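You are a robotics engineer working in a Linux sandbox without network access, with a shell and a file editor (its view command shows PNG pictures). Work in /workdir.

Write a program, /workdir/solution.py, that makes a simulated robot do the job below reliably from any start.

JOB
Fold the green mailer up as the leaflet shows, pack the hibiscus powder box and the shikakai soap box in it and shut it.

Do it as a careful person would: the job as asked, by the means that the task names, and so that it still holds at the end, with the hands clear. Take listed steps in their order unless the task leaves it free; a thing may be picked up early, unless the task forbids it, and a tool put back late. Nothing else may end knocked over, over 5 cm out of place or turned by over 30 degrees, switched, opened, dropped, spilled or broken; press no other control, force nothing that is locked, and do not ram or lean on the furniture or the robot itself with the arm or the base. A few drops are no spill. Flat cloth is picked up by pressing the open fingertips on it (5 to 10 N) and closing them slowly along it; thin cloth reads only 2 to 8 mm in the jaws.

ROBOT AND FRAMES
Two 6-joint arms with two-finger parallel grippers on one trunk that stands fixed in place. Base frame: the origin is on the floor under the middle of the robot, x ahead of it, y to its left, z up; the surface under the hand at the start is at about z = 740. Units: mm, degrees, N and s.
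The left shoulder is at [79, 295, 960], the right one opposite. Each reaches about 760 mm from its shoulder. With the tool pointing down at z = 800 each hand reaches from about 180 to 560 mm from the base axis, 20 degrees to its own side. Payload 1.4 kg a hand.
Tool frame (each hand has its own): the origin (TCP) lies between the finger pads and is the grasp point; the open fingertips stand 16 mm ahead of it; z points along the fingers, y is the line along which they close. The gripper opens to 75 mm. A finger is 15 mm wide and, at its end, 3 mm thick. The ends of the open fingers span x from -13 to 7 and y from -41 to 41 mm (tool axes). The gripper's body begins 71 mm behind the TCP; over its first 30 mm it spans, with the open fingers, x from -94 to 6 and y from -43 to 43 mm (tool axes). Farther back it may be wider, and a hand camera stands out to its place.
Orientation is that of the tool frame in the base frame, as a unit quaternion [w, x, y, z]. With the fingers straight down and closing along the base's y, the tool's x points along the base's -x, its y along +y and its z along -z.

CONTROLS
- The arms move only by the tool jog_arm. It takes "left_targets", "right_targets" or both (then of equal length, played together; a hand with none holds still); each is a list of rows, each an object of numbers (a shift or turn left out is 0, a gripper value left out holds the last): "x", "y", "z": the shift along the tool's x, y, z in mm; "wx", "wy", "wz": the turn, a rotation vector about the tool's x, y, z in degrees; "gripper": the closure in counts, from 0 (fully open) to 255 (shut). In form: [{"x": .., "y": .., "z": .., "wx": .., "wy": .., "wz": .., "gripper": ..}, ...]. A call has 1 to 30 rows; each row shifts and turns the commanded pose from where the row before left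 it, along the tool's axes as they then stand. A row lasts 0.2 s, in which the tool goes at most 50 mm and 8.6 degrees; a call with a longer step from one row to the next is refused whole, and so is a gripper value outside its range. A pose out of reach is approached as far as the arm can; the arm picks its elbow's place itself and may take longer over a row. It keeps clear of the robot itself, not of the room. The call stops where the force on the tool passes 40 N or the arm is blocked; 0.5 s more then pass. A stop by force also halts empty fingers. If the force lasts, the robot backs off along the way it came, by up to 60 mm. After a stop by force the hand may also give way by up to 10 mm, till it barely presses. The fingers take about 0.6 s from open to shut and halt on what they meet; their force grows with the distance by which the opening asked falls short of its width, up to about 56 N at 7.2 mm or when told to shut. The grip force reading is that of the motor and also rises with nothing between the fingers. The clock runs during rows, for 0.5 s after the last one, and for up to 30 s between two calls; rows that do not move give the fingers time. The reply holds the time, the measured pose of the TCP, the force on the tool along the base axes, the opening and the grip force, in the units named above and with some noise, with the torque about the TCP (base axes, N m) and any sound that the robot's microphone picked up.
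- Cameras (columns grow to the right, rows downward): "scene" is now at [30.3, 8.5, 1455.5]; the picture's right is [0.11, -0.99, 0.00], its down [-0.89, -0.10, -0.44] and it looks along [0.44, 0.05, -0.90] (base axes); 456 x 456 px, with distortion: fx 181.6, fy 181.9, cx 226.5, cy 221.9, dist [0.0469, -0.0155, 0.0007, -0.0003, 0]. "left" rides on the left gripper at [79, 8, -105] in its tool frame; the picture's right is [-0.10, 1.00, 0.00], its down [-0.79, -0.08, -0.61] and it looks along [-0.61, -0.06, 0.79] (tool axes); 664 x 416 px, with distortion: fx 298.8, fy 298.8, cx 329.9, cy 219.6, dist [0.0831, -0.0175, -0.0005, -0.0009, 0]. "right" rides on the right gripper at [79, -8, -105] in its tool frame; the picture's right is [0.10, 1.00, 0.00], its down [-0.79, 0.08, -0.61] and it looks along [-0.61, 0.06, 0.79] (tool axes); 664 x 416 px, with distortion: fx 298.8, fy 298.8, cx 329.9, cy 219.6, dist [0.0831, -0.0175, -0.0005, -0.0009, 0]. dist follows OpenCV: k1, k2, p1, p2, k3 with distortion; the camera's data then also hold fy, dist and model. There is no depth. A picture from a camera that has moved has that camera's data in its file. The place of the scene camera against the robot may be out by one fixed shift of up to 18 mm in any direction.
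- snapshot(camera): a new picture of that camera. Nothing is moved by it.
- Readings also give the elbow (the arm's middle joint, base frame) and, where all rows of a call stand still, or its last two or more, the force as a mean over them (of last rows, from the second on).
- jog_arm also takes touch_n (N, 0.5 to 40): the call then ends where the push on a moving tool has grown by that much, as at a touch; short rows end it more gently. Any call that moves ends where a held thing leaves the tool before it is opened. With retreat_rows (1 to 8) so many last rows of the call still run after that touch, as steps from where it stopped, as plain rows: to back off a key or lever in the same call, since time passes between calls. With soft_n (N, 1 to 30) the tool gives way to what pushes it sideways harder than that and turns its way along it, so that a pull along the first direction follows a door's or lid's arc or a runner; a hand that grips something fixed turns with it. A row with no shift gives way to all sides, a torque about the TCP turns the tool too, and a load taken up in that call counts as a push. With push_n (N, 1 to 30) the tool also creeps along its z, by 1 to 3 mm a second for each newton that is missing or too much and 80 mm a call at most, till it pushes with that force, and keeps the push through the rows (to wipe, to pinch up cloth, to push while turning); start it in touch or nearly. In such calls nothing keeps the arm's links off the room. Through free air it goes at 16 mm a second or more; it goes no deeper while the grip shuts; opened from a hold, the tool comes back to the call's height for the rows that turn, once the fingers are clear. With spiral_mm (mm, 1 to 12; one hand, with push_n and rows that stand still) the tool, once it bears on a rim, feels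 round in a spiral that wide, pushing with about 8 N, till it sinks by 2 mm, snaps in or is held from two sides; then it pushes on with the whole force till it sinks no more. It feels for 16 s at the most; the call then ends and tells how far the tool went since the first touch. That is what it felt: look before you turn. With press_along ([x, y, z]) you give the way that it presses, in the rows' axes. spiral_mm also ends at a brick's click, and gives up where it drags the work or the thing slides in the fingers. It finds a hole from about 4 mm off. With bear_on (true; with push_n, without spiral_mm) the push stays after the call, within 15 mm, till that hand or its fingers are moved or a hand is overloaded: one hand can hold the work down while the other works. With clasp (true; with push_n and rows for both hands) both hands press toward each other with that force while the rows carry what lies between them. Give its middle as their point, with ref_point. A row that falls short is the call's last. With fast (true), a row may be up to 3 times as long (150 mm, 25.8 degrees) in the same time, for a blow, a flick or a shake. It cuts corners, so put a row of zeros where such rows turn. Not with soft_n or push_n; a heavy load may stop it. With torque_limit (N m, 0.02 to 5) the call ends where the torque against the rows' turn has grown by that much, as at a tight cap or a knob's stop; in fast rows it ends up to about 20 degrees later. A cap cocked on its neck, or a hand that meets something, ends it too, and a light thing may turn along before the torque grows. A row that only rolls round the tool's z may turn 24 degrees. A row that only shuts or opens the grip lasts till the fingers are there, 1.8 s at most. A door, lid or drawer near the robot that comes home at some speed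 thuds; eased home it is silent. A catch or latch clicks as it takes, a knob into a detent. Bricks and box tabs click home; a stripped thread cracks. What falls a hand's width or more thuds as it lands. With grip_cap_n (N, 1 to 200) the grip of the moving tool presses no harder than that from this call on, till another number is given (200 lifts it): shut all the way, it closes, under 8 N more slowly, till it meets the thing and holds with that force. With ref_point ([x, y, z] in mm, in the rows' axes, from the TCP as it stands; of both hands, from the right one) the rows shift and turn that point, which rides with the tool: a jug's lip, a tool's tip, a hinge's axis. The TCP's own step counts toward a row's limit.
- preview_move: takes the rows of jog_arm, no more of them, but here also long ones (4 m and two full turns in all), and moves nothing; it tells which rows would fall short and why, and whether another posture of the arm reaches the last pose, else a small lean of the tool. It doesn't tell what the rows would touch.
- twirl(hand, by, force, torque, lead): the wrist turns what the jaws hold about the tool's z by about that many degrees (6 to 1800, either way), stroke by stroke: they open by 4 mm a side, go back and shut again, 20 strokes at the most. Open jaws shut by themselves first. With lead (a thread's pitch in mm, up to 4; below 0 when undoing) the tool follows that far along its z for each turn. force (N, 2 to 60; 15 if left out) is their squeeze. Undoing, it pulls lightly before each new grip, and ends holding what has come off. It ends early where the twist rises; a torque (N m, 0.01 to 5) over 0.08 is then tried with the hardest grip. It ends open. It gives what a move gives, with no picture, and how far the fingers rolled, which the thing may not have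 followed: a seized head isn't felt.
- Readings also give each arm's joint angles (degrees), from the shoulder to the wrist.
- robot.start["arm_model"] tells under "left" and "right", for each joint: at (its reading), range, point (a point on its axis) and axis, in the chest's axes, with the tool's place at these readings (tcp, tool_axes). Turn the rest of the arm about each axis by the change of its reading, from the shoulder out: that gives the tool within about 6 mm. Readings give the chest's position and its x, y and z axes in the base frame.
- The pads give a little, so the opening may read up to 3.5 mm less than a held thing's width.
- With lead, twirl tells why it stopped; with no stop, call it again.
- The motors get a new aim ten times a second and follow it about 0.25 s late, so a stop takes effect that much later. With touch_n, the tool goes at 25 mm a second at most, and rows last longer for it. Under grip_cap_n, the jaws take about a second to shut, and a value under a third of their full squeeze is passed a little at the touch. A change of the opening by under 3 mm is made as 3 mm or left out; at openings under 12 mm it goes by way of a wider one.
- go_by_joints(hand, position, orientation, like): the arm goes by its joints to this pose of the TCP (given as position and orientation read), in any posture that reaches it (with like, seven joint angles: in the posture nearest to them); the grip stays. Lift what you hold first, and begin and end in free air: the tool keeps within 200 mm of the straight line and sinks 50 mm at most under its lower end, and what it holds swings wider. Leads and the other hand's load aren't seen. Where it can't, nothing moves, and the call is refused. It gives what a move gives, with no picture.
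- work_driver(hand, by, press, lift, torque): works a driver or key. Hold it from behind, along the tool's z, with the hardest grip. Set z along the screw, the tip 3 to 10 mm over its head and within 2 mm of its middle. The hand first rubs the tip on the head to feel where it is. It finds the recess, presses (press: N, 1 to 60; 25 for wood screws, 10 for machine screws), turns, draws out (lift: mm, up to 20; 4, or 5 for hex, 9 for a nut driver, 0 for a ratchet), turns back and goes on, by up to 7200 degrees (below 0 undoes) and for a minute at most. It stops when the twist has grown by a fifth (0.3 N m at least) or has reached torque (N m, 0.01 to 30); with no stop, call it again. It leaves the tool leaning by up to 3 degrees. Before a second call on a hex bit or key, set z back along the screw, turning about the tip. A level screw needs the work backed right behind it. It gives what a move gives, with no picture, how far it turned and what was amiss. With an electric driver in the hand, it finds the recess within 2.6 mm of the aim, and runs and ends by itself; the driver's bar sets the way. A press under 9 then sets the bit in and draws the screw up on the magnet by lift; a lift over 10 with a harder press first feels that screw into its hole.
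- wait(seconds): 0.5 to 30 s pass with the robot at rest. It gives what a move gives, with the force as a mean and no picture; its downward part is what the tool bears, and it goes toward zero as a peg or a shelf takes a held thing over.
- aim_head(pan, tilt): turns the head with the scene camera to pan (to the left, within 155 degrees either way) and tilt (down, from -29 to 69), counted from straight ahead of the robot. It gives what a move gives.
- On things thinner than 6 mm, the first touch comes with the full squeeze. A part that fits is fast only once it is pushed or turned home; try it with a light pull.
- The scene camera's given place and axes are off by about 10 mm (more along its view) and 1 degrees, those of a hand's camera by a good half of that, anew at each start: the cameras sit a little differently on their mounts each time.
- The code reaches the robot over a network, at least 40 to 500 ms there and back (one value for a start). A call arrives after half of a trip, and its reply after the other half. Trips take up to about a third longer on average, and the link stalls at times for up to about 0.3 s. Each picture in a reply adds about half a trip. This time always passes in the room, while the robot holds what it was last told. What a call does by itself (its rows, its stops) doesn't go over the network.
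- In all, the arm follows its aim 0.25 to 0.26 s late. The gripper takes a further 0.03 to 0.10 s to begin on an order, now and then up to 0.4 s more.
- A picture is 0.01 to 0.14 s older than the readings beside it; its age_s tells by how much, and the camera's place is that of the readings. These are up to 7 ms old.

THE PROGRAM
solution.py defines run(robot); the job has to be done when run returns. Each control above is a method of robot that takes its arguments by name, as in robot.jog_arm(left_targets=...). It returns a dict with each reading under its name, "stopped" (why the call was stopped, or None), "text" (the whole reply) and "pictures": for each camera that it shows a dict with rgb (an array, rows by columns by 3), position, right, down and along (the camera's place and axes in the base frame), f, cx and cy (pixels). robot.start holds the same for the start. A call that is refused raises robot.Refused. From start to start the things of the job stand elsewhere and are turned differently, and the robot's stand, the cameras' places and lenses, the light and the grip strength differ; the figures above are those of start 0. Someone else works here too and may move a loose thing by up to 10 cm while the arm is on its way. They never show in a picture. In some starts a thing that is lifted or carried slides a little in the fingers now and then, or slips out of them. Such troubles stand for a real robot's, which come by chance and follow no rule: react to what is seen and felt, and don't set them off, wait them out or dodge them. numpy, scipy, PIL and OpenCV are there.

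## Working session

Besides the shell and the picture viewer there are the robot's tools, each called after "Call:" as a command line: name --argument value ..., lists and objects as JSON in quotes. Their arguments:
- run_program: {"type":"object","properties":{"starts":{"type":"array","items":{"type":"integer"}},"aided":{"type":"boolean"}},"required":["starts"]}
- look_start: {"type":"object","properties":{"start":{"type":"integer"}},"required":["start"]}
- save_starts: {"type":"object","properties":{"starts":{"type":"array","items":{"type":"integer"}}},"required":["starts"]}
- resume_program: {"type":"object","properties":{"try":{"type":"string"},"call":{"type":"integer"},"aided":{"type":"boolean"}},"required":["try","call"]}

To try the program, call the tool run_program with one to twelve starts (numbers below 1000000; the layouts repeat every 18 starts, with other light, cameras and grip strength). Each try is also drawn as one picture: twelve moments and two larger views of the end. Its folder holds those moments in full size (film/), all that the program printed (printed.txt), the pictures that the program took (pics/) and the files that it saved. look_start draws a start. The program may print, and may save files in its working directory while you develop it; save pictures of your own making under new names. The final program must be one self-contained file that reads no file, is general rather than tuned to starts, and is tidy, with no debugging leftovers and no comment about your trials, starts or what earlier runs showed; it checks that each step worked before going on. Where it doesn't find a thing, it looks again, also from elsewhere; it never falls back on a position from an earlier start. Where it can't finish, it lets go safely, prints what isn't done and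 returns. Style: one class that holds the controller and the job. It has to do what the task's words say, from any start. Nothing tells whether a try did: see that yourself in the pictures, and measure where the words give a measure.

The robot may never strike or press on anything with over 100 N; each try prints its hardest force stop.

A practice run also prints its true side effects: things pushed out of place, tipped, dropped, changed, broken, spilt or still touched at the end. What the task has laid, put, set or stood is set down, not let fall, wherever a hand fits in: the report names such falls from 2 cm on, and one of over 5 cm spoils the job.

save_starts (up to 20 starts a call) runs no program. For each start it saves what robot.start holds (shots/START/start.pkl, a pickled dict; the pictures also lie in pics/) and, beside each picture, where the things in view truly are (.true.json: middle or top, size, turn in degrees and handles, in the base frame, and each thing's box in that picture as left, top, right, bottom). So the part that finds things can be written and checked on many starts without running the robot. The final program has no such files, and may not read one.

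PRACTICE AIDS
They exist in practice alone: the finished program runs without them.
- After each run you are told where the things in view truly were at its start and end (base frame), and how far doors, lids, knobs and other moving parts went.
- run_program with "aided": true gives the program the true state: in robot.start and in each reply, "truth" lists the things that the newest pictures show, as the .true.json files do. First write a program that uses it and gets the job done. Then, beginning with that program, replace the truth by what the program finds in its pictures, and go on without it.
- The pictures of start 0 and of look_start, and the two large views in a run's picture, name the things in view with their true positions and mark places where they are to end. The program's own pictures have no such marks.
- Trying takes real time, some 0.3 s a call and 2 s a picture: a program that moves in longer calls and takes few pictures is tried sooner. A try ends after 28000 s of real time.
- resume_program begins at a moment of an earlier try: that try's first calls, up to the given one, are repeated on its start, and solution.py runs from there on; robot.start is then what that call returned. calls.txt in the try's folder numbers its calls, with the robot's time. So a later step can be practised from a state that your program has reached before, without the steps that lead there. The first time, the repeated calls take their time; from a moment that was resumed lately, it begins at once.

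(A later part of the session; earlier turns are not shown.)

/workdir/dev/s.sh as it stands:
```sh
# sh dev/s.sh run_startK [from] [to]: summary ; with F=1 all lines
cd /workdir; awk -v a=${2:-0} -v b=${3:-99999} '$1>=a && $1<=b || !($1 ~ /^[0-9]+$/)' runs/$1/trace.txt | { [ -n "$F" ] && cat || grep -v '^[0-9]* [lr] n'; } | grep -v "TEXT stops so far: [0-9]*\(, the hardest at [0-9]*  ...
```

```bash
cd /workdir; F=1 sh dev/s.sh 089_start61 412 504 | cut -c1-150
```

```text
412 PREP right ears are 475,38,-106 1 right leeway 14 1s
412 SAVE prepared t801 real526
413 l n10 fly 236,281,1034 e4 mv3.2,-15.5,-0.4   
413 > hold_front
414 l n25 g-42,-63,110 e0,-0,1 F-0,-1,-0 op32.0/0 mv3.2,-15.5,-0.4   
416 l n2 g-42,-61,76 e0,2,3 F-0,0,2 op32.0/0 mv3.2,-15.5,-0.4   
417 l n1 g-42,-61,76 e1,-0,-0 F-0,1,0 op32.0/0 mv3.2,-15.5,-0.4   
418 l n1 g-42,-61,76 e0,-0,-0 F0,-0,-0 op32.0/0 mv3.2,-15.5,-0.4   
419 l n5 g-42,-59,36 e-0,-1,1 F1,1,1 op32.0/0 mv3.2,-15.5,-0.4   
420 l n4 g-42,-57,36 e0,-1,0 F0,-2,0 op2.3/57 mv3.2,-15.5,-0.4   
421 l n12 g-42,-57,36 e-2,-2,-2 F0,-2,15 op2.3/57 mv3.2,-15.5,-0.4   
422 r n3 fly 251,-212,1010 e5 mv3.2,-15.5,-0.4   
424 r n10 fly 447,45,974 e4 mv3.2,-15.5,-0.4   
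425 LOOK 0.94 7s 472,40,-105 mv4.2,-11.8,-0.5 f=88 b=77 feR=-9 feL=-9 wL=0/2
425 > push_ear back
426 r n16 g154,83,72 e0,-1,1 F1,-1,1 op0.0/42 mv4.2,-11.8,-0.5   
427 r n2 g132,83,18 e-0,-1,3 F2,-2,3 op0.0/42 mv4.2,-11.8,-0.5   
428 r n1 g132,83,18 e1,0,-2 F1,-1,2 op0.0/42 mv4.2,-11.8,-0.5   
429 r n1 g132,83,18 e-0,-0,-2 F1,-0,-0 op0.0/42 mv4.2,-11.8,-0.5   
430 r n1 g132,83,18 e-1,-0,-1 F0,0,-2 op0.0/42 mv4.2,-11.8,-0.5   
431 r n8 g130,43,24 e-0,-1,-2 F0,3,-1 op0.0/42 mv4.2,-11.8,-0.5 b=84 beR=33  
432 r n10 g97,18,32 e2,-1,-4 F1,1,2 op0.0/42 mv4.2,-11.8,-0.5 beR=86  
433 r n9 g56,36,32 e4,1,0 F1,-1,1 op0.0/42 mv4.2,-11.8,-0.5 b=68 beR=142  
435 r n14 g141,23,89 e-2,2,-1 F-1,1,-3 op0.0/42 mv4.2,-11.8,-0.5 beR=85  
435 > push_ear front
436 r n5 g149,-80,95 e2,3,0 F0,0,1 op0.0/42 mv4.2,-11.8,-0.5   
437 r n2 g127,-80,41 e-0,-1,2 F2,0,4 op0.0/43 mv4.2,-11.8,-0.5   
438 r n1 g127,-80,41 e0,-2,-1 F1,-2,3 op0.0/42 mv4.2,-11.8,-0.5   
439 r n1 g127,-80,41 e-0,1,0 F-0,-1,-0 op0.0/42 mv4.2,-11.8,-0.5   
440 r n1 g127,-80,41 e0,1,0 F-1,0,2 op0.0/43 mv4.2,-11.8,-0.5   
441 r n7 g125,-45,42 e-1,0,1 F1,-2,-1 op0.0/43 mv4.2,-11.8,-0.5 feR=31  
442 r n8 g97,-20,42 e-0,2,1 F2,-2,-0 op0.0/42 mv4.2,-11.8,-0.5 feR=87  
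443 r n8 g60,-34,42 e-1,-2,-0 F1,1,1 op0.0/43 mv4.2,-11.8,-0.5 feR=157  
445 r n14 g140,-26,102 e-2,1,-3 F0,-0,-2 op0.0/42 mv4.2,-11.8,-0.5 feR=95  
446 l n11 g-42,-57,114 e-2,-3,-6 F2,-4,0 op30.3/0 mv4.2,-11.8,-0.5   
447 l n15 fly 424,153,916 e1 mv4.2,-11.8,-0.5   
449 r n20 fly 327,-152,1010 e3 mv4.2,-11.8,-0.5   
450 LOOK 0.90 7s 472,39,-106 mv4.0,-12.8,-0.3 f=88 b=68 beR=85 feR=94 feL=-9 wL=0/2
450 SAVE the left ears are not in t910 real612
451 COURSE 472,39,-106 -> 440,-120,-98 cost 0 togo 70
451 > carry
452 r n15 fly 238,-281,1036 e4 mv4.0,-12.8,-0.3   
453 l n14 g-28,-61,110 e-0,-1,-1 F-1,-4,-1 op32.0/0 mv4.0,-12.8,-0.3   
455 l n2 g-28,-60,76 e-0,2,3 F-0,0,-0 op32.0/0 mv4.0,-12.8,-0.3   
456 l n1 g-28,-60,76 e-1,1,0 F1,1,1 op32.0/0 mv4.0,-12.8,-0.3   
457 l n1 g-28,-60,76 e0,0,0 F-1,-0,0 op32.0/0 mv4.0,-12.8,-0.3   
458 l n5 g-28,-58,36 e1,-1,1 F0,0,1 op32.0/0 mv4.0,-12.8,-0.3   
459 l n4 g-28,-57,36 e1,-1,0 F0,-0,0 op2.3/57 mv4.8,-15.7,-0.3   
460 l n17 g-28,-57,36 e-2,-2,3 F-6,-5,1 op2.3/58 mv-2.3,-13.4,-0.5   
461 l n9 g-28,-57,114 e-2,-3,-9 F-4,-5,-1 op30.3/0 mv-1.3,-13.3,-0.5   
462 l n14 fly 400,73,988 e2 mv-1.3,-13.3,-0.5   
464 r n5 fly 343,-241,916 e5 mv-1.3,-13.3,-0.5   
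465 LOOK 0.93 4s 441,-117,-97 mv2.1,-13.7,-0.6 f=87 b=69 beR=84 feR=94 feL=-9 wL=0/2
465 PREP left ears are  441,-117,-97 -1 left leeway 14 20s
465 SAVE prepared t940 real632
466 r n5 fly 234,-284,1033 e3 mv-2.1,-13.7,0.6   
466 > hold_front
467 r n12 g-42,-62,110 e-2,2,0 F-1,-1,0 op32.0/0 mv-2.1,-13.7,0.6   
469 r n2 g-42,-60,76 e-0,2,0 F1,-0,1 op32.0/0 mv-2.1,-13.7,0.6   
470 r n1 g-42,-60,76 e0,-0,-1 F-0,-3,2 op32.0/0 mv-2.1,-13.7,0.6   
471 r n1 g-42,-60,76 e0,-0,-1 F-0,1,1 op32.0/0 mv-2.1,-13.7,0.6   
472 r n1 g-42,-60,76 e-0,-1,-1 F-1,1,-1 op32.0/0 mv-2.1,-13.7,0.6   
473 r n4 g-42,-58,36 e0,0,3 F1,1,1 op32.0/0 mv-2.1,-13.7,0.6   
474 r n4 g-42,-57,36 e0,0,2 F-0,-1,1 op2.3/58 mv-1.1,-13.8,0.6   
475 r n12 g-42,-57,38 e-2,-1,-2 F2,-0,14 op2.3/57 mv-1.1,-13.8,-0.4   
476 l n5 fly 375,-22,979 e2 mv-1.1,-13.8,-0.4   
478 l n5 fly 441,138,925 e4 mv-1.1,-13.8,0.6   
479 LOOK 0.87 6s 442,-116,-97 mv-1.6,-14.9,0.8 f=88 b=69 beR=85 feR=96 feL=-9 wL=0/2
479 > push_ear back
480 l n12 g154,85,68 e-2,1,4 F1,0,1 op0.0/40 mv-1.6,-14.9,0.8   
481 l n2 g132,85,14 e-1,-3,2 F1,-4,2 op0.0/40 mv-1.6,-14.9,0.8   
482 l n1 g132,85,14 e-1,2,3 F-1,-2,0 op0.0/40 mv-1.6,-14.9,0.8   
483 l n1 g132,85,14 e0,1,1 F-1,0,0 op0.0/40 mv-1.6,-14.9,0.8   
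484 l n1 g132,85,14 e1,1,0 F-0,-0,-0 op0.0/40 mv-1.6,-14.9,0.8   
485 l n8 g130,43,24 e1,-6,-10 F2,-0,-1 op0.0/40 mv-1.6,-14.9,-0.2 b=72 beR=32  
486 l n10 g97,18,32 e-4,-7,-8 F-1,0,-2 op0.0/40 mv-1.6,-14.9,-0.2 beR=12  
487 l n9 g56,36,32 e1,1,-1 F2,-3,2 op0.0/40 mv-1.6,-14.9,-0.2   
489 l n14 g141,23,89 e1,1,-9 F-1,1,-1 op0.0/40 mv-1.6,-14.9,0.8   
489 > push_ear front
490 l n5 g149,-80,95 e-2,0,-3 F-1,1,0 op0.0/40 mv-1.6,-14.9,0.8   
491 l n2 g127,-80,41 e2,-3,0 F0,-0,3 op0.0/40 mv-1.6,-14.9,0.8   
492 l n1 g127,-80,41 e-1,0,2 F1,-1,1 op0.0/40 mv-1.6,-14.9,0.8   
493 l n1 g127,-80,41 e-1,1,-0 F0,-1,-0 op0.0/40 mv-1.6,-14.9,0.8   
494 l n1 g127,-80,41 e-0,0,-0 F1,-1,0 op0.0/40 mv-1.6,-14.9,0.8   
495 l n7 g125,-45,42 e-0,1,0 F0,-3,-0 op0.0/40 mv-1.6,-14.9,0.8 feR=25  
496 l n8 g97,-20,42 e1,-1,1 F2,-4,2 op0.0/40 mv-1.6,-14.9,0.8 feR=76  
497 l n8 g60,-34,42 e2,-1,-3 F-1,2,0 op0.0/40 mv-1.6,-14.9,0.8 feR=152  
499 l n14 g140,-26,102 e0,-0,-5 F0,0,-2 op0.0/40 mv-1.6,-14.9,0.8 feR=92  
500 r n11 g-42,-57,116 e-2,-3,-3 F-1,0,-2 op30.3/0 mv-1.5,-13.9,0.8   
501 l n8 fly 291,98,996 e3 mv-1.5,-13.9,0.8   
503 r n11 fly 321,-118,1031 e3 mv-1.5,-13.9,0.8   
504 LOOK 0.95 4s 442,-115,-97 mv-2.4,-13.4,0.7 f=87 b=72 beR=85 feR=96 beL=14 feL=91 wL=0/2
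```

View /workdir/runs/089_start61/film.png

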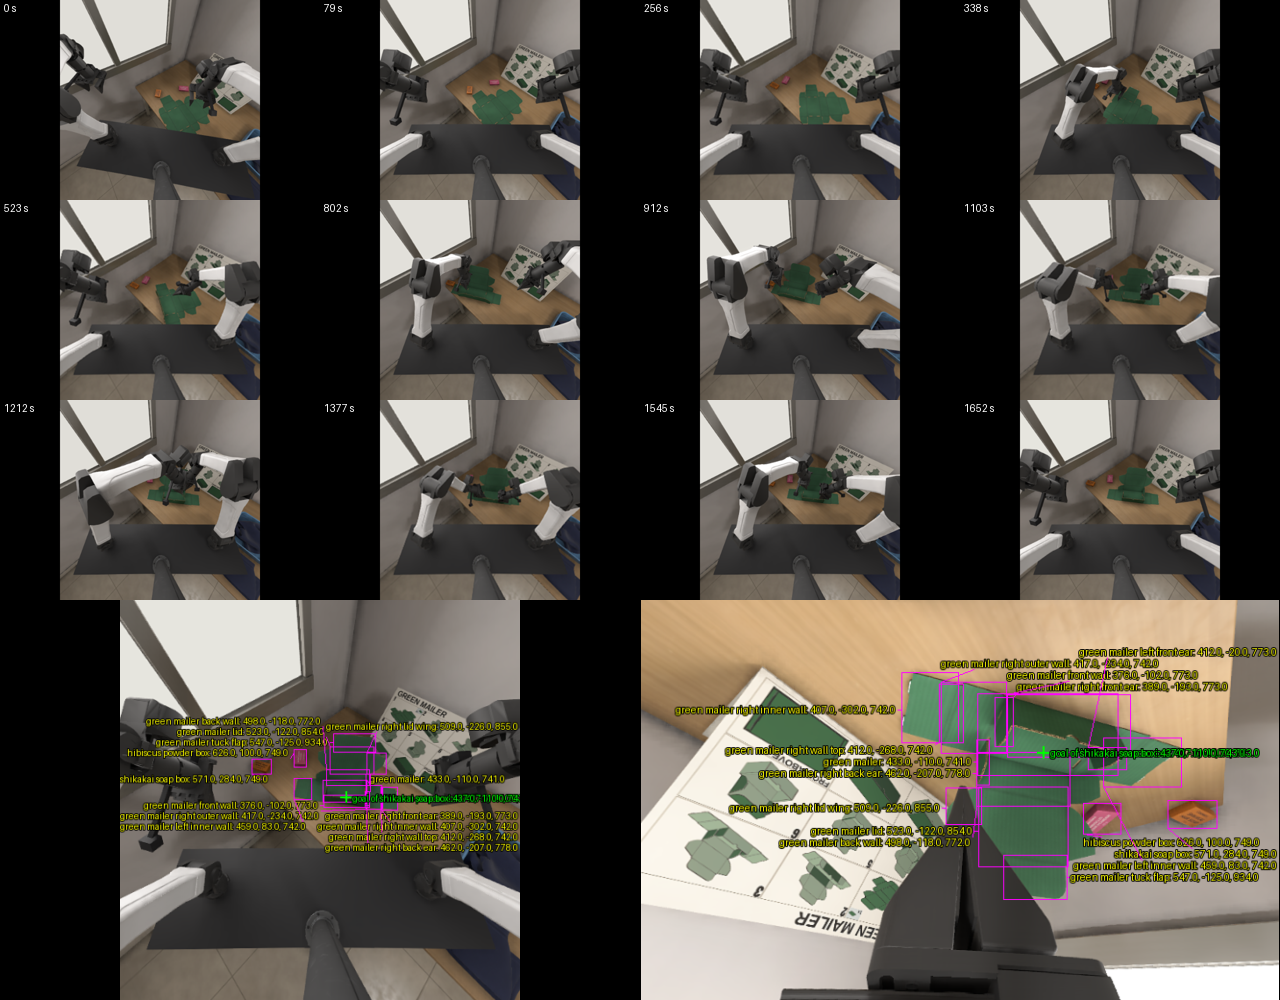

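```bash
cd /workdir; sed -n '/^def mailer_panels/,/^PANELS/p' src/a_geometry.py; for d in runs/08[5-9]_start*; do [ -f $d/trace.txt ] && awk -v d=$(basename $d) '/LOOK/{match($0,/back=[0-9]*/); b=substr($0,RSTART,RLENGTH)} /> push_ear back/{on=1} on&&/g130,43,24|g97,18,32|g56,36,32/{s=s" "$5" "$9" "$10"|"} on&&/g141,23,89/{print d,b,s; s="";on=0}' $d/trace.txt; done | cut -c1-150
```

```text
def mailer_panels():
    """The panels of the flat blank, parents first. A positive angle folds a panel up and in."""
    def mirrored(outline):
        return [(-x, y) for x, y in outline[::-1]]

    def whole(half):
        return half + mirrored(half)

    ear = [(89.9, 60), (138.5, 60.5), (142.3, 64), (142.3, 102), (117, 115.8), (89.9, 117.8)]
    panels = {
        'base': (None, (0, 0), (1, 0), whole([(93.3, -56.5), (93.3, 56.5)])),
        'front': ('base', (0, -56.5), (-1, 0), whole(
            [(4, -109.6), (8, -112.5), (10.5, -119.5), (89.9, -119.5), (89.9, -56.5)])),
        'back': ('base', (0, 56.5), (1, 0), whole([(89.9, 56.5), (89.9, 119.6)])),
        'lid': ('back', (0, 119.6), (1, 0), whole([(82, 119.6), (82, 229.3)])),
        'tuck': ('lid', (0, 229.3), (1, 0), whole(
            [(77.5, 229.3), (77.5, 265), (76, 273), (71.5, 279.2), (65.3, 283.5), (58, 285.3)]))}
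    for side, sign in (('R', 1), ('L', -1)):
        for name, parent, x, outline in (
                ('outer', 'base', 93.3, [(93.3, -58), (156.2, -58), (156.2, 58), (93.3, 58)]),
                ('top', 'outer' + side, 156.2,
                 [(156.2, -53.5), (163.1, -53.5), (163.1, 53.5), (156.2, 53.5)]),
                ('inner', 'top' + side, 163.1,
                 [(163.1, -53.5), (225.3, -50.6), (225.3, 50.6), (163.1, 53.5)]),
                ('back ear', 'back', 89.9, ear),
                ('front ear', 'front', 89.9, [(x, -y) for x, y in ear[::-1]]),
                ('wing', 'lid', 82, [(82, 122), (90, 124), (101, 128.5), (112.5, 137), (125, 151),
                                     (136, 168), (136, 204), (82, 222.7)])):
            panels[name + side] = (parent, (sign * x, 0), (0, -sign),
                                   outline if sign > 0 else mirrored(outline))
    return {name: Panel(parent, np.array([*hinge, 0.0]), np.array([*axis, 0.0]), np.array(outline))
            for name, (parent, hinge, axis, outline) in panels.items()}


PANELS = mailer_panels()
086_start19 back=81  e-3,-3,-5 beR=36 back=83| e-3,-4,-7 beR=91 | e1,-1,-4 beR=145 back=70|
086_start19 back=72  e-1,-2,-4 back=82 beR=33| e-1,-2,-5 beR=89 | e2,1,-2 back=69 beR=144|
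086_start21 back=81  e-1,-3,-5 beR=35 | e-0,-4,-7 back=80 beR=89| e4,-3,-6 back=72 beR=144|
086_start21 back=72  e-2,-3,-6 back=79 beR=34| e-0,-4,-8 beR=88 | e2,-1,-5 back=70 beR=148|
086_start26 back=81  e-4,-4,-9 back=85 beR=40| e-1,-4,-10 back=83 beR=91| e1,-3,-6 back=72 beR=146|
086_start26 back=73  e-3,-2,-5 back=80 front=89| e-1,-2,-6 beR=91 | e0,-1,-4 back=71 beR=148|
086_start31 back=80  e-4,-3,-3 front=89 back=85| e-3,-5,-5 back=84 beR=92| e-1,-1,-2 back=70 beR=147|
086_start31 back=71  e-2,-2,-5 back=82 beR=35| e-2,-3,-7 beR=90 | e1,1,-3 back=70 beR=146|
087_start22 back=79  e-3,-2,-3 lift2,2 back=85| e-2,-5,-5 back=81 beR=92| e1,-4,-2 back=70 beR=146|
087_start22 back=71  e-2,-2,-6 beR=35 back=81| e-0,-3,-7 beR=89 | e1,-0,-3 beR=147 back=71|
087_start23 back=77  e-3,-2,-6 back=80 beR=34| e-0,-3,-7 beR=90 | e0,0,-4 back=70 beR=151|
087_start23 back=71  e-3,-4,-5 beR=37 back=78| e-0,-4,-7 beR=90 | e3,-2,-4 beR=148 back=70|
087_start24 back=81  e-3,-2,-5 beR=34 front=89| e-1,-3,-7 beR=91 | e2,-1,-3 beR=148 back=70|
087_start24 back=71  e-1,-3,-5 back=82 beR=37| e-1,-4,-7 back=81 beR=91| e2,-1,-4 back=70 beR=145|
087_start25 back=81  e-0,-2,-4 lift2,1 back=83| e1,-3,-5 back=81 beR=87| e4,0,-2 back=70 beR=142|
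087_start25 back=70  e-2,-4,-6 back=80 beR=37| e-1,-6,-8 beR=89 | e0,-2,-3 back=71 beR=145|
089_start58 back=77  e-2,-2,-4 back=81 beR=34| e-1,-1,-6 beR=88 | e4,2,-4 back=69 beR=146|
089_start58 back=70  e-2,-3,-4 back=79 beR=33| e-0,-1,-6 beR=89 | e2,1,-1 back=68 beR=149|
089_start61 back=77  e-0,-1,-2 back=84 beR=33| e2,-1,-4 beR=86 | e4,1,0 back=68 beR=142|
089_start61 back=69  e1,-6,-10 back=72 beR=32| e-4,-7,-8 beR=12 | e1,1,-1  |
089_start61 back=72  e-3,-3,-5 back=77 beR=40| e-6,-4,-6 back=73 beR=22| e-2,2,1  |
089_start61 back=73  e-2,-8,-10 beR=41 | e-4,-5,-6 beR=23 feR=77| e-1,2,-0 feR=92 |
089_start61 back=73  e-1,-7,-8 beR=41 | e-5,-5,-7 beR=23 | e-0,2,-1  |
089_start61 back=73  e-3,-4,-5 beR=42 | e-6,-2,-6 beR=22 feR=80| e-3,5,1 feR=94 |
089_start61 back=73  e-1,-7,-8 beR=43 | e-5,-5,-7 beR=23 | e1,1,1  |
089_start61 back=73  e-4,-8,-8 beR=43 | e-8,-6,-9 beR=23 | e-3,-0,-0 feR=99 |
089_start61 back=73  e-3,-8,-10 beR=39 | e-5,-5,-6 beR=23 | e1,3,-2 feR=99 |
089_start65 back=80  e-1,-3,-4 back=81 beR=32| e0,-4,-5 beR=87 | e3,-1,-2 back=69 beR=144|
089_start65 back=70  e-4,-2,-7 back=80 beR=38| e-3,-3,-10 beR=92 | e1,-2,-6 back=71 beR=144|
```

```bash
cd /workdir; sh dev/s.sh 089_start65 440 680 | cut -c1-150;  F=1 sh dev/s.sh 089_start65 505 562 | cut -c1-140
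```

```text
446 LOOK 0.86 4s 457,-119,-83 mv-0.5,-0.6,-0.0 f=86 b=81 beR=86 feR=90 beL=87 feL=97 wL=0/5
447 COURSE 457,-119,-83 -> 520,0,-98 cost 0 togo 48
447 > carry
462 LOOK 0.90 4s 521,1,-98 mv2.6,0.1,0.2 f=87 b=78 beR=86 feR=89 beL=87 feL=99 wL=0/5
462 PREP right side is  521,1,-98 1 right leeway 14 18s
462 SAVE prepared t995 real704
463 > hold_front
474 LOOK 0.81 9s 521,-0,-98 mv3.4,2.7,-0.0 f=89 b=78 beR=86 feR=89 beL=88 feL=98 wL=0/5
474 > pry innerR
492 LOOK 0.92 7s 523,-2,-98 mv1.5,0.4,0.5 f=89 b=78 iR=9 beR=86 feR=89 beL=87 feL=98 wL=0/5
492 > crease_side
492 > take_edge innerR
508 LOOK 0.87 10s 522,-3,-98 mv0.8,1.5,0.3 f=89 b=78 oR=38/40 iR=14/11 beR=86 feR=90 beL=86 feL=98 wL=0/5
508 > roll_side
515 > seat_side
549 TEXT stopped in row 7 (right hand): the arm was blocked; the commanded pose is now the measured one
549 SETBACK stopped in row 7 (right hand): the arm was blocked; the commanded pose is now the measured one
549 > recover
559 LOOK 0.82 5s 520,1,-100 mv2.7,0.2,0.4 f=86 b=81 oR=51 tR=39/33 iR=70/73 beR=86 feR=90 beL=87 feL=98 wL=0/5
560 PREP right side is  520,1,-100 1 right leeway 14 2s
560 SAVE prepared t1233 real920
561 > hold_front
574 LOOK 0.88 8s 521,-2,-100 mv0.4,-0.7,0.1 f=88 b=81 oR=51 tR=39/33 iR=70/73 beR=85 feR=89 beL=86 feL=97 wL=0/4
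574 > roll_side
581 > seat_side
628 LOOK 0.80 7s 522,-3,-100 mv0.4,-0.5,0.0 f=87 b=81 oR=52 tR=39/34 iR=69/73 beR=87 feR=90 beL=86 feL=97 wL=0/4
629 PREP right side is  522,-3,-100 1 right leeway 14 2s
629 SAVE prepared t1416 real1083
630 > hold_front
641 LOOK 0.87 8s 523,-2,-100 mv2.1,-0.2,0.1 f=89 b=80 oR=51 tR=38/34 iR=72 beR=86 feR=89 beL=85 feL=97 wL=0/4
641 > roll_side
646 > seat_side
669 TEXT stopped in row 7 (right hand): the arm was blocked; the commanded pose is now the measured one
669 SETBACK stopped in row 7 (right hand): the arm was blocked; the commanded pose is now the measured one
669 > recover
679 LOOK 0.87 6s 520,-2,-100 mv2.0,2.3,-0.6 f=87 b=81 oR=51 tR=39/34 iR=71/74 beR=87 feR=89 beL=87 feL=97 wL=0/4
680 PREP right side is  520,-2,-100 1 right leeway 14 2s
680 SAVE prepared t1545 real1198
505 r n13 fly 567,15,1022 e8 mv1.5,0.4,0.5   
507 r n11 fly 469,-112,906 e3 mv1.5,0.4,0.5   
508 LOOK 0.87 10s 522,-3,-98 mv0.8,1.5,0.3 f=89 b=78 oR=38/40 iR=14/11 beR=86 feR=90 beL=86 feL=98 wL=0/5
508 > roll_side
509 r n13 g216,3,102 e1,0,3 F-1,-1,1 op20.1/0 mv0.8,1.5,0.3   
510 r n2 g191,3,62 e1,-1,5 F0,-4,3 op20.1/0 mv0.8,1.5,0.3   
511 r n1 g191,3,62 e1,-2,-1 F1,-1,0 op20.1/0 mv0.8,1.5,0.3   
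512 r n1 g191,3,62 e1,1,1 F-0,-1,0 op20.1/0 mv0.8,1.5,0.3   
513 r n1 g191,3,62 e-1,0,-1 F-0,-1,-0 op20.1/0 mv0.8,1.5,0.3   
514 r n23 g48,3,63 e-1,-2,-5 F3,-3,2 op74.8/0 mv0.8,1.5,0.3 beR=96 oR=90 tR=63 iR=43  
515 r n15 g65,3,27 e-0,1,2 F-0,1,5 op29.6/2 mv0.8,1.5,0.3 beR=93 tR=57 iR=95  
515 > seat_side
516 r n8 g91,3,26 e1,1,3 F2,-1,2 op8.2/58 mv0.8,1.5,0.3 b=80 beR=90 iR=121  
517 r n6 g91,3,26 e0,1,3 F1,-1,3 op8.8/15 mv0.8,1.5,0.3   
518 r n24 g91,3,29 e-1,-2,-3 F0,0,13 op8.8/15 mv0.8,1.5,0.3 tR=60 iR=119  
519 r n12 g91,3,29 e1,-3,-5 F1,-1,17 op8.8/15 mv0.8,1.5,0.3   
520 r n9 g91,3,29 e1,-4,-7 F0,-0,20 op8.8/15 mv0.8,1.5,0.3   
521 r n7 g91,3,29 e2,-6,-12 F-0,1,20 op8.8/15 mv0.8,1.5,0.3 b=82  
522 r n24 g91,3,20 e-1,1,2 F1,-2,1 op8.8/16 mv0.8,1.5,0.3   
523 r n11 g91,3,26 e-1,0,10 F1,-1,3 op12.2/2 mv0.8,1.5,0.3 tR=54  
524 r n8 g91,3,26 e0,1,9 F-0,0,2 op8.2/34 mv0.8,1.5,0.3 tR=58 iR=121  
525 r n6 g91,3,26 e0,1,9 F0,0,4 op8.2/34 mv0.8,1.5,0.3   
526 r n22 g91,3,35 e0,-2,-2 F1,-2,12 op8.2/34 mv0.8,1.5,0.3   
527 r n12 g91,3,35 e1,-4,-4 F1,-2,18 op8.2/34 mv0.8,1.5,0.3 tR=60  
528 r n9 g91,3,35 e2,-4,-5 F1,-2,21 op8.2/34 mv0.8,1.5,0.3 iR=120  
529 r n7 g91,3,35 e1,-7,-8 F2,-1,23 op8.2/34 mv0.8,1.5,0.3   
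530 r n7 g91,3,35 e3,-8,-11 F-0,1,26 op8.2/34 mv0.8,1.5,0.3   
531 r n7 g91,3,35 e4,-9,-13 F-1,1,28 op8.2/34 mv0.8,1.5,0.3   
532 r n29 g91,3,26 e-0,0,8 F1,-1,4 op8.2/34 mv0.8,1.5,0.3   
533 r n10 g91,3,26 e1,2,12 F2,-2,6 op10.5/4 mv0.8,1.5,0.3 tR=56  
534 r n8 g91,3,26 e-0,2,11 F2,-2,5 op8.2/42 mv0.8,1.5,0.3 tR=58 iR=122  
535 r n6 g91,3,26 e-0,2,11 F3,-2,4 op8.2/43 mv0.8,1.5,0.3   
536 r n22 g91,3,37 e-1,-1,-2 F2,-1,13 op8.2/44 mv0.8,1.5,0.3   
537 r n12 g91,3,37 e1,-2,-4 F-1,-1,18 op8.2/43 mv0.8,1.5,0.3   
538 r n9 g91,3,37 e2,-4,-6 F-1,-0,22 op8.2/43 mv0.8,1.5,0.3 tR=59  
539 r n7 g91,3,37 e2,-5,-7 F0,1,23 op8.2/43 mv0.8,1.5,0.3 iR=120  
540 r n7 g91,3,37 e3,-7,-11 F0,-1,25 op8.2/43 mv0.8,1.5,0.3   
541 r n7 g91,3,37 e3,-8,-13 F-1,-0,27 op8.2/43 mv0.8,1.5,0.3   
542 r n29 g91,3,29 e0,2,9 F3,-4,4 op8.2/44 mv0.8,1.5,0.3   
543 r n10 g91,3,26 e-1,3,12 F2,-2,5 op10.9/2 mv0.8,1.5,0.3 tR=55  
544 r n8 g91,3,26 e-1,2,12 F1,-1,4 op8.2/50 mv0.8,1.5,0.3 tR=57 iR=122  
545 r n6 g91,3,26 e-1,2,12 F1,-3,3 op8.8/12 mv0.8,1.5,0.3 tR=59 iR=120  
546 r n21 g91,3,38 e-0,1,-2 F-2,2,14 op8.8/12 mv0.8,1.5,0.3 tR=61  
547 r n12 g91,3,38 e0,-2,-5 F-0,1,16 op8.8/13 mv0.8,1.5,0.3 iR=119  
548 r n9 g91,3,38 e1,-3,-15 F-1,2,15 op9.2/12 mv0.8,1.5,0.3   
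549 TEXT stopped in row 7 (right hand): the arm was blocked; the commanded pose is now the measured one
549 SETBACK stopped in row 7 (right hand): the arm was blocked; the commanded pose is now the measured one
549 r n7 g91,3,38 e-2,4,-21 F-1,1,-0 op8.8/10 mv-1.0,7.3,0.3 lift2,1   stopped in row 7 (right hand): the arm was blocked; the commanded pos
549 > recover
550 r n13 g91,3,38 e-0,-31,23 F1,-1,-1 op30.3/0 mv3.0,0.8,-0.7 beR=88 oR=82 tR=37 iR=85  
551 l n13 fly 470,82,830 e12 mv2.1,-0.4,-0.7   
552 l n16 fly 236,280,1042 e8 mv2.1,-0.4,-0.7   
553 r n11 fly 241,-284,1043 e9 mv-0.7,-1.8,-1.7 oR=52 tR=33 iR=73  
556 l n7 fly 403,87,973 e2 mv-0.7,-1.8,-1.7   
558 r n10 fly 500,-72,934 e2 mv-0.7,-1.8,-1.7   
559 LOOK 0.82 5s 520,1,-100 mv2.7,0.2,0.4 f=86 b=81 oR=51 tR=39/33 iR=70/73 beR=86 feR=90 beL=87 feL=98 wL=0/5
560 PREP right side is  520,1,-100 1 right leeway 14 2s
560 SAVE prepared t1233 real920
561 l n8 fly 239,286,1036 e3 mv2.7,0.2,0.4   
561 > hold_front
562 l n15 g-42,-64,110 e-2,-3,2 F0,-1,0 op32.0/0 mv2.7,0.2,0.4   
```

```bash
cd /workdir; for d in runs/08[3-9]_start*; do [ -f $d/trace.txt ] && awk -v d=$(basename $d) '/LOOK/{match($0,/back=[0-9]*/); b=substr($0,RSTART,RLENGTH); match($0,/mv[^ ]*/); mv=substr($0,RSTART,RLENGTH); if(on){match($0,/ o[RL]=[0-9]*/); print d,b0,pose,"n="$1-n0,"clicks="c,"->",b, s; on=0}; pose=$5} /> seat_side/{on=1;n0=$1;c=0;b0=b; s=""} on&&/CLICK/{c++; s=s" @"$1-n0} on&&/SETBACK/{s=s" SETBACK"}' $d/trace.txt; done | cut -c1-150; F=1 sh dev/s.sh 089_start65 415 447 | grep -A14 "> nudge_back" | cut -c1-140
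```

```text
083_start11 back=87 521,18,-104 n=11 clicks=0 -> back=89  SETBACK
085_start11 back=84 504,21,-105 n=18 clicks=1 -> back=89  @5 SETBACK
085_start11 back=88 502,7,-101 n=23 clicks=0 -> back=87 
085_start11 back=87 402,-140,-91 n=25 clicks=1 -> back=89  @4
086_start19 back=84 385,35,-90 n=19 clicks=1 -> back=89  @5
086_start19 back=87 520,-20,-68 n=21 clicks=1 -> back=89  @4
086_start21 back=85 482,124,-90 n=17 clicks=1 -> back=89  @9
086_start21 back=88 425,-139,-89 n=19 clicks=1 -> back=89  @4
086_start26 back=84 440,119,-90 n=19 clicks=1 -> back=88  @5
086_start26 back=87 462,-100,-83 n=19 clicks=1 -> back=89  @4
086_start31 back=84 445,14,-98 n=19 clicks=1 -> back=88  @4
086_start31 back=87 477,-74,-75 n=21 clicks=1 -> back=89  @4
087_start22 back=85 481,78,263 n=18 clicks=1 -> back=88  @5
087_start22 back=88 425,-141,270 n=21 clicks=1 -> back=88  @4
087_start24 back=84 421,19,-89 n=18 clicks=1 -> back=88  @4
087_start24 back=87 480,-59,-76 n=21 clicks=1 -> back=88  @4
087_start25 back=83 479,100,-105 n=19 clicks=1 -> back=88  @5
087_start25 back=87 484,-60,-75 n=21 clicks=1 -> back=88  @7
089_start58 back=80 499,18,-97 n=24 clicks=1 -> back=88  SETBACK @14
089_start58 back=88 504,15,-96 n=19 clicks=0 -> back=87 
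089_start58 back=87 444,-118,-82 n=19 clicks=1 -> back=88  @4
089_start65 back=78 522,-3,-98 n=44 clicks=0 -> back=81  SETBACK
089_start65 back=81 521,-2,-100 n=47 clicks=0 -> back=81 
089_start65 back=80 523,-2,-100 n=33 clicks=0 -> back=81  SETBACK
089_start65 back=81 521,-3,-100 n=24 clicks=0 -> back=81  SETBACK
089_start65 back=81 519,-4,-101 n=50 clicks=0 -> back=80 
089_start65 back=80 521,-6,-101 n=52 clicks=0 -> back=81  SETBACK
089_start65 back=80 519,-6,-103 n=50 clicks=0 -> back=81 
089_start65 back=81 523,-6,-103 n=22 clicks=0 -> back=82  SETBACK
423 > nudge_back
423 > hold_front
424 r n15 g-42,-62,110 e-1,-2,3 F-0,0,1 op32.0/0 mv0.7,0.2,0.0   
426 r n2 g-42,-60,76 e-1,-1,3 F0,-1,0 op32.0/0 mv0.7,0.2,0.0   
427 r n1 g-42,-60,76 e-0,-1,-1 F0,1,0 op32.0/0 mv0.7,0.2,0.0   
428 r n1 g-42,-60,76 e-0,-1,-1 F-1,-1,1 op32.0/0 mv0.7,0.2,0.0   
429 r n1 g-42,-60,76 e0,2,1 F-0,-1,-0 op32.0/0 mv0.7,0.2,0.0   
430 r n5 g-42,-58,36 e0,3,2 F-0,-1,1 op32.0/0 mv0.7,0.2,0.0   
431 r n4 g-42,-57,36 e0,2,1 F0,-1,1 op2.4/58 mv1.2,4.3,0.0   
432 r n12 g-42,-57,37 e-2,1,-2 F-1,-1,15 op2.0/58 mv1.2,4.3,0.0   
433 l n3 fly 402,-10,942 e4 mv1.2,4.3,0.0   
435 l n17 fly 504,-58,956 e3 mv1.2,4.3,0.0   
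436 LOOK 0.86 7s 449,-122,-83 mv0.5,0.8,0.3 f=89 b=72 beR=86 feR=91 beL=86 feL=96
437 l n25 g175,126,135 e1,-1,3 F2,-6,-0 op0.0/44 mv0.5,0.8,0.3   
438 l n3 g105,126,115 e2,-2,4 F2,-3,0 op0.0/45 mv0.5,0.8,0.3   
```

```bash
cd /workdir; F=1 sh dev/s.sh 089_start58 615 703 | grep -v " fly " | cut -c1-140
```

```text
615 r n5 g162,0,48 e7,2,-3 F-1,2,-1 op75.0/0 mv-1.3,1.0,0.7   
619 LOOK 0.92 11s 501,17,-98 mv-2.3,-0.2,1.0 f=89 b=82 iR=9 beR=87 feR=91 beL=90 feL=92 wL=7
619 > crease_side
619 > take_edge innerR
620 r n21 g233,-5,51 e-1,2,3 F-0,2,1 op30.0/0 mv-2.3,-0.2,1.0   
621 r n2 g233,-5,7 e-1,2,2 F-0,-3,3 op30.0/0 mv-2.3,-0.2,1.0   
622 r n1 g233,-5,7 e1,1,-1 F-0,1,1 op30.0/0 mv-2.3,-0.2,1.0   
623 r n1 g233,-5,7 e0,1,-0 F0,1,-0 op30.0/0 mv-2.3,-0.2,1.0   
624 r n1 g233,-5,7 e0,-1,-1 F-0,1,-0 op30.0/0 mv-2.3,-0.2,1.0   
625 r n8 g207,-5,1 e-2,-2,1 F1,1,1 op30.0/0 mv-2.3,-0.2,1.0 tR=-1 iR=11  
626 r n4 g206,-5,20 e-0,-2,-3 F-0,1,-3 op30.0/0 mv-2.3,-0.2,1.0 oR=3 tR=1 iR=14  
627 r n6 g205,-5,21 e-2,-2,1 F-1,-1,1 op2.0/58 mv-2.3,-0.2,1.0 tR=4 iR=18  
628 r n22 g91,-5,116 e-4,-2,-3 F5,-4,-3 op2.0/58 mv-2.3,-0.2,1.0 oR=86 iR=15  
630 r n12 g180,-5,79 e-2,-2,-2 F-3,1,1 op2.0/58 mv-2.3,-0.2,1.0 oR=41 tR=-3 f=90 iR=8  
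631 r n7 g202,-5,101 e-0,-4,-3 F-0,2,-1 op30.0/0 mv-2.3,-0.2,1.0 iR=10  
635 LOOK 0.89 11s 499,18,-97 mv-1.1,1.6,0.3 f=89 b=80 oR=39 iR=12 beR=86 feR=91 beL=90 feL=92 wL=6
635 > roll_side
636 r n13 g216,3,101 e-1,4,4 F0,1,-0 op20.0/0 mv-1.1,1.6,0.3   
637 r n2 g191,3,61 e2,2,3 F1,1,0 op20.0/0 mv-1.1,1.6,0.3   
638 r n1 g191,3,61 e-1,2,1 F0,-1,0 op20.0/0 mv-1.1,1.6,0.3   
639 r n1 g191,3,61 e0,-1,-1 F0,1,-1 op20.0/0 mv-1.1,1.6,0.3   
640 r n1 g191,3,61 e-1,-1,-1 F0,-1,0 op20.0/0 mv-1.1,1.6,0.3   
641 r n23 g48,3,63 e2,-5,-6 F4,-3,3 op74.8/0 mv-1.1,1.6,0.3 beR=91 oR=90 tR=52 iR=58  
642 r n15 g65,3,27 e1,-2,0 F0,1,3 op29.8/1 mv-1.1,1.6,0.3 beR=93 tR=73 iR=80  
642 > seat_side
643 r n8 g91,3,26 e0,-1,0 F0,-2,1 op8.4/58 mv-1.2,2.6,0.3 beR=90 tR=68 iR=112 feR=90  
644 r n6 g91,3,26 e1,-1,0 F0,-1,1 op9.0/15 mv-1.2,2.6,0.3   
645 r n24 g91,3,26 e0,-4,-3 F-1,3,10 op9.0/15 mv-1.2,2.6,0.3   
646 r n12 g91,3,26 e2,-6,-5 F0,1,17 op9.0/15 mv-1.2,2.6,0.3   
647 r n9 g91,3,26 e3,-7,-8 F0,1,20 op9.0/16 mv-1.2,2.6,0.3   
648 r n21 g91,3,22 e1,-1,3 F1,-1,2 op9.0/15 mv-1.2,2.6,0.3   
649 r n11 g91,3,26 e0,-1,7 F1,-1,4 op10.5/2 mv-1.2,2.6,0.3 tR=64 iR=114  
650 r n8 g91,3,26 e1,-0,7 F3,-3,5 op8.3/57 mv-1.2,2.6,0.3 iR=115  
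651 r n6 g91,3,26 e1,-0,7 F1,-2,5 op8.8/15 mv-1.2,2.6,0.3   
652 r n22 g91,3,33 e1,-3,-2 F2,-2,12 op8.8/14 mv-1.2,2.6,0.3   
653 r n12 g91,3,33 e2,-5,-5 F-0,-1,18 op8.8/14 mv-1.2,2.6,0.3   
654 r n9 g91,3,33 e3,-6,-7 F0,-0,20 op9.0/15 mv-1.2,2.6,0.3 tR=66 iR=114  
655 r n7 g91,3,33 e4,-8,-11 F-1,1,21 op9.0/16 mv-1.2,2.6,0.3   
656 TEXT stopped in row 7 (right hand): the arm was blocked; the commanded pose is now the measured one
656 SETBACK stopped in row 7 (right hand): the arm was blocked; the commanded pose is now the measured one
656 r n7 g91,3,33 e-0,-4,-27 F-1,1,-1 op9.2/11 mv-2.7,6.5,0.3 lift2,1 b=87 tR=80 iR=101 CLICK stopped in row 7 (right hand): the arm was blo
656 > recover
666 LOOK 0.93 7s 502,15,-96 mv-1.2,-0.4,0.4 f=88 b=88 oR=90 tR=82/78 iR=98/101 beR=86/90 feR=91 beL=89 feL=92 wL=7
667 PREP right side is  502,15,-96 1 right leeway 12 1s
667 SAVE prepared t1514 real1007
668 > hold_front
669 l n15 g-42,-60,110 e-2,-3,1 F-1,-0,1 op32.1/0 mv-1.2,-0.4,0.4   
671 l n2 g-42,-59,76 e-0,2,3 F-0,0,1 op32.1/0 mv-1.2,-0.4,0.4   
672 l n1 g-42,-59,76 e-1,-1,-0 F-1,5,0 op32.1/0 mv-1.2,-0.4,0.4   
673 l n5 g-42,-58,36 e-1,0,0 F-1,-1,0 op32.1/0 mv-1.2,-0.4,0.4   
674 l n4 g-42,-57,36 e-1,0,-1 F0,-1,-0 op2.1/58 mv-0.4,1.7,0.4   
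675 l n18 g-42,-57,35 e-3,-1,-3 F-2,-1,20 op2.1/58 mv-0.4,1.7,0.4   
679 LOOK 0.83 6s 504,15,-96 mv-0.3,0.2,0.4 f=89 b=88 oR=89 tR=82/78 iR=98/101 beR=86/90 feR=91 beL=88 feL=92 wL=7
680 r n23 g91,3,110 e-1,-0,3 F0,-0,-0 op26.0/0 mv-0.3,0.2,0.4   
681 r n1 g91,3,80 e-1,-1,0 F-0,1,1 op26.0/0 mv-0.3,0.2,0.4   
682 r n1 g91,3,80 e-0,-0,1 F-2,1,0 op26.0/0 mv-0.3,0.2,0.4   
683 r n1 g91,3,80 e0,-0,0 F0,-2,-0 op26.0/0 mv-0.3,0.2,0.4   
684 r n5 g91,3,26 e-1,1,2 F0,-1,1 op26.0/0 mv-0.3,0.2,0.4   
684 > seat_side
685 r n8 g91,3,26 e2,2,3 F0,-1,0 op8.5/58 mv-0.3,0.2,0.4 iR=102  
686 r n6 g91,3,26 e2,2,3 F-0,0,0 op9.1/15 mv-0.3,0.2,0.4   
687 r n24 g91,3,29 e2,-1,-3 F-0,-0,12 op9.1/15 mv-0.3,0.2,0.4   
688 r n13 g91,3,29 e3,-3,-5 F0,0,18 op9.1/15 mv-0.3,0.2,0.4   
689 r n9 g91,3,29 e3,-4,-7 F-1,0,20 op9.1/15 mv-0.3,0.2,0.4   
690 r n22 g91,3,26 e2,1,2 F1,-3,0 op9.1/14 mv-0.3,0.2,0.4 lid=0  
691 r n10 g91,3,26 e1,3,4 F-1,1,1 op12.0/0 mv-0.3,0.2,0.4   
692 r n8 g91,3,26 e1,2,4 F1,-1,1 op8.5/59 mv-0.3,0.2,0.4   
693 r n6 g91,3,26 e1,2,4 F1,-1,1 op9.1/15 mv-0.3,0.2,0.4   
694 r n24 g91,3,30 e1,-0,-3 F-1,1,11 op9.1/14 mv-0.3,0.2,0.4   
695 r n13 g91,3,30 e3,-2,-5 F-1,0,16 op9.1/15 mv-0.3,0.2,0.4   
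696 r n9 g91,3,30 e3,-2,-6 F2,-2,20 op9.2/16 mv-0.3,0.2,0.4   
697 r n22 g91,3,27 e2,2,1 F1,-2,0 op9.1/15 mv-0.3,0.2,0.4   
698 r n6 g91,3,110 e2,1,-5 F0,-0,-2 op26.0/0 mv-0.3,0.2,0.4 tR=76  
699 l n13 g-42,-57,113 e-0,-2,-8 F1,-1,-2 op30.1/0 mv-0.3,0.2,0.4   
703 LOOK 0.91 5s 503,13,-96 mv-1.7,0.5,0.3 f=89 b=87 oR=90 tR=82/76 iR=98/104 beR=90 feR=90 beL=90 feL=92 wL=7
703 SAVE the left side is not locked t1608 real1073
```

```bash
cd /workdir; for r in 089_start65 089_start58 087_start24 087_start25 086_start19 086_start31; do echo == $r; n=$(grep -m1 "> nudge_back" runs/$r/trace.txt | cut -d' ' -f1); F=1 sh dev/s.sh $r $n $((n+26)) | grep -E "g105|g175|LOOK" | cut -c1-130; grep -E "back=1[45][0-9]" runs/$r/trace.txt | head -2 | cut -c1-150; grep -A1 -m1 -B1 "SAVE the right ears" runs/$r/trace.txt | head -1 | cut -c1-100; done
```

```text
== 089_start65
436 LOOK 0.86 7s 449,-122,-83 mv0.5,0.8,0.3 f=89 b=72 beR=86 feR=91 beL=86 feL=96
437 l n25 g175,126,135 e1,-1,3 F2,-6,-0 op0.0/44 mv0.5,0.8,0.3   
438 l n3 g105,126,115 e2,-2,4 F2,-3,0 op0.0/45 mv0.5,0.8,0.3   
439 l n16 g105,44,131 e1,4,1 F-3,6,-2 op0.0/44 mv0.5,0.8,0.3 lift3,2 b=92 wR=9 f=91  
440 l n13 g105,91,126 e-0,-1,3 F-1,-1,-0 op0.0/45 mv0.5,0.8,0.3 b=84 wR=5 f=89  
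441 l n4 g175,103,144 e1,1,-0 F-2,2,-1 op0.0/44 mv0.5,0.8,0.3   
446 LOOK 0.86 4s 457,-119,-83 mv-0.5,-0.6,-0.0 f=86 b=81 beR=86 feR=90 beL=87 feL=97 wL=0/5
296 LOOK 0.96 6s 366,-122,-106 mv-0.1,0.0,0.2 front=86 back=83 feR=-8 feL=-9
== 089_start58
562 LOOK 0.82 8s 423,-138,-82 mv3.2,2.2,-0.2 f=89 b=69 beR=88 feR=93 beL=89 feL=91 wL=4
563 l n13 g175,131,132 e4,1,2 F2,-5,1 op0.0/42 mv3.2,2.2,-0.2   
564 l n3 g105,131,112 e4,0,1 F2,-5,2 op0.0/42 mv3.2,2.2,-0.2   
565 l n17 g105,44,131 e4,4,-2 F-1,2,-0 op0.0/43 mv3.2,2.2,-0.2 lift2,2 b=92 lid=1 wR=9 f=90  
566 l n13 g105,91,126 e1,1,2 F2,-5,1 op0.0/42 mv3.2,2.2,-0.2 b=84 wR=7  
567 l n4 g175,103,144 e1,2,-2 F-2,4,-1 op0.0/42 mv3.2,2.2,-0.2   
572 LOOK 0.95 5s 423,-137,-82 mv1.4,1.7,-0.2 f=87 b=84 beR=87 feR=93 beL=90 feL=92 wL=5/7
418 LOOK 0.89 7s 366,-64,-100 mv1.7,0.3,0.0 front=87 back=83 feR=-9 feL=-10 wL=3
== 087_start24
458 LOOK 0.88 9s 420,21,-89 mv-2.4,-2.3,0.1 f=90 b=71 beR=88 feR=97 beL=89/87 feL=98
460 r n3 g105,128,114 e0,-2,-2 F-0,4,-2 op0.0/42 mv-2.4,-2.3,0.1   
461 r n16 g105,44,131 e1,3,1 F0,4,-1 op0.0/42 mv-2.4,-2.3,0.1 lift3,3 wR=6 b=92 lid=3 f=91  
462 r n13 g105,91,126 e-1,-1,2 F-1,-2,0 op0.0/42 mv-2.4,-2.3,0.1 wR=2 b=84 lid=1 f=89  
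479 LOOK 0.80 11s 421,20,-89 mv-2.4,-2.5,0.2 f=88 b=85 iR=11 beR=88 feR=97 beL=86 feL=98
323 LOOK 0.89 5s 391,25,-90 mv1.6,-3.6,-0.1 front=87 back=84 feR=-10 feL=-10
== 087_start25
411 LOOK 0.89 7s 477,100,-105 mv1.4,-10.7,-0.0 f=89 b=70 beR=84 feR=98 beL=87 feL=95
413 r n3 g105,129,113 e-0,-1,2 F2,-4,1 op0.0/43 mv1.4,-10.7,-0.0   
414 r n16 g105,44,131 e1,5,-1 F1,2,-1 op0.0/43 mv1.4,-10.7,-0.0 lift2,2 b=92 lid=3 wR=6 f=91  
415 r n13 g105,91,126 e-2,-0,2 F0,0,-2 op0.0/42 mv1.4,-10.7,-0.0 b=84 wR=2 f=89  
432 LOOK 0.86 10s 477,100,-105 mv2.0,-10.0,0.1 f=90 b=84 iR=8 beR=84 feR=99 beL=85 feL=94
279 LOOK 0.88 7s 306,-58,-105 mv-2.4,-9.6,-0.1 front=87 back=83 feR=-9 feL=-9
== 086_start19
374 LOOK 0.89 10s 385,36,-90 mv0.1,-6.8,0.7 f=88 b=70 beR=86 feR=95 beL=87 feL=93
376 r n3 g105,129,112 e-1,-0,5 F0,0,1 op0.0/40 mv0.2,-5.8,0.7   
377 r n16 g105,44,131 e1,3,1 F0,3,-1 op0.0/40 mv0.1,-6.8,0.7 lift3,3 f=91 b=92 wR=6 lid=3  
378 r n13 g105,91,126 e1,-2,0 F-1,-2,0 op0.0/40 mv0.2,-5.8,0.7 f=88 b=84 wR=2 lid=1  
397 LOOK 0.88 9s 385,35,-90 mv-0.6,-6.4,0.9 f=88 b=85 iR=10/13 beR=86 feR=95 beL=87 feL=94
247 LOOK 0.90 8s 349,-22,-99 mv0.4,-5.4,-0.0 front=86 back=83 feR=-8 feL=-8
== 086_start31
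406 LOOK 0.88 10s 445,15,-98 mv2.2,-4.5,0.4 f=89 b=71 beR=87 feR=95 beL=88 feL=97
408 r n3 g105,127,114 e-0,1,2 F1,-2,1 op0.0/38 mv2.2,-4.5,0.4   
409 r n16 g105,44,131 e0,6,-2 F-0,5,-2 op0.0/38 mv2.2,-4.5,0.4 lift2,2 b=92 lid=2 wR=6  
410 r n13 g105,91,126 e-2,2,1 F-0,-1,0 op0.0/39 mv2.2,-4.5,0.4 b=84 wR=2  
428 LOOK 0.94 7s 444,16,-99 mv3.7,-3.9,0.5 f=88 b=85 iR=8 beR=87 feR=94 beL=87 feL=97
273 LOOK 0.76 9s 345,-26,-98 mv-2.5,-3.3,0.2 front=88 back=84 feR=-9 feL=20/-9
```

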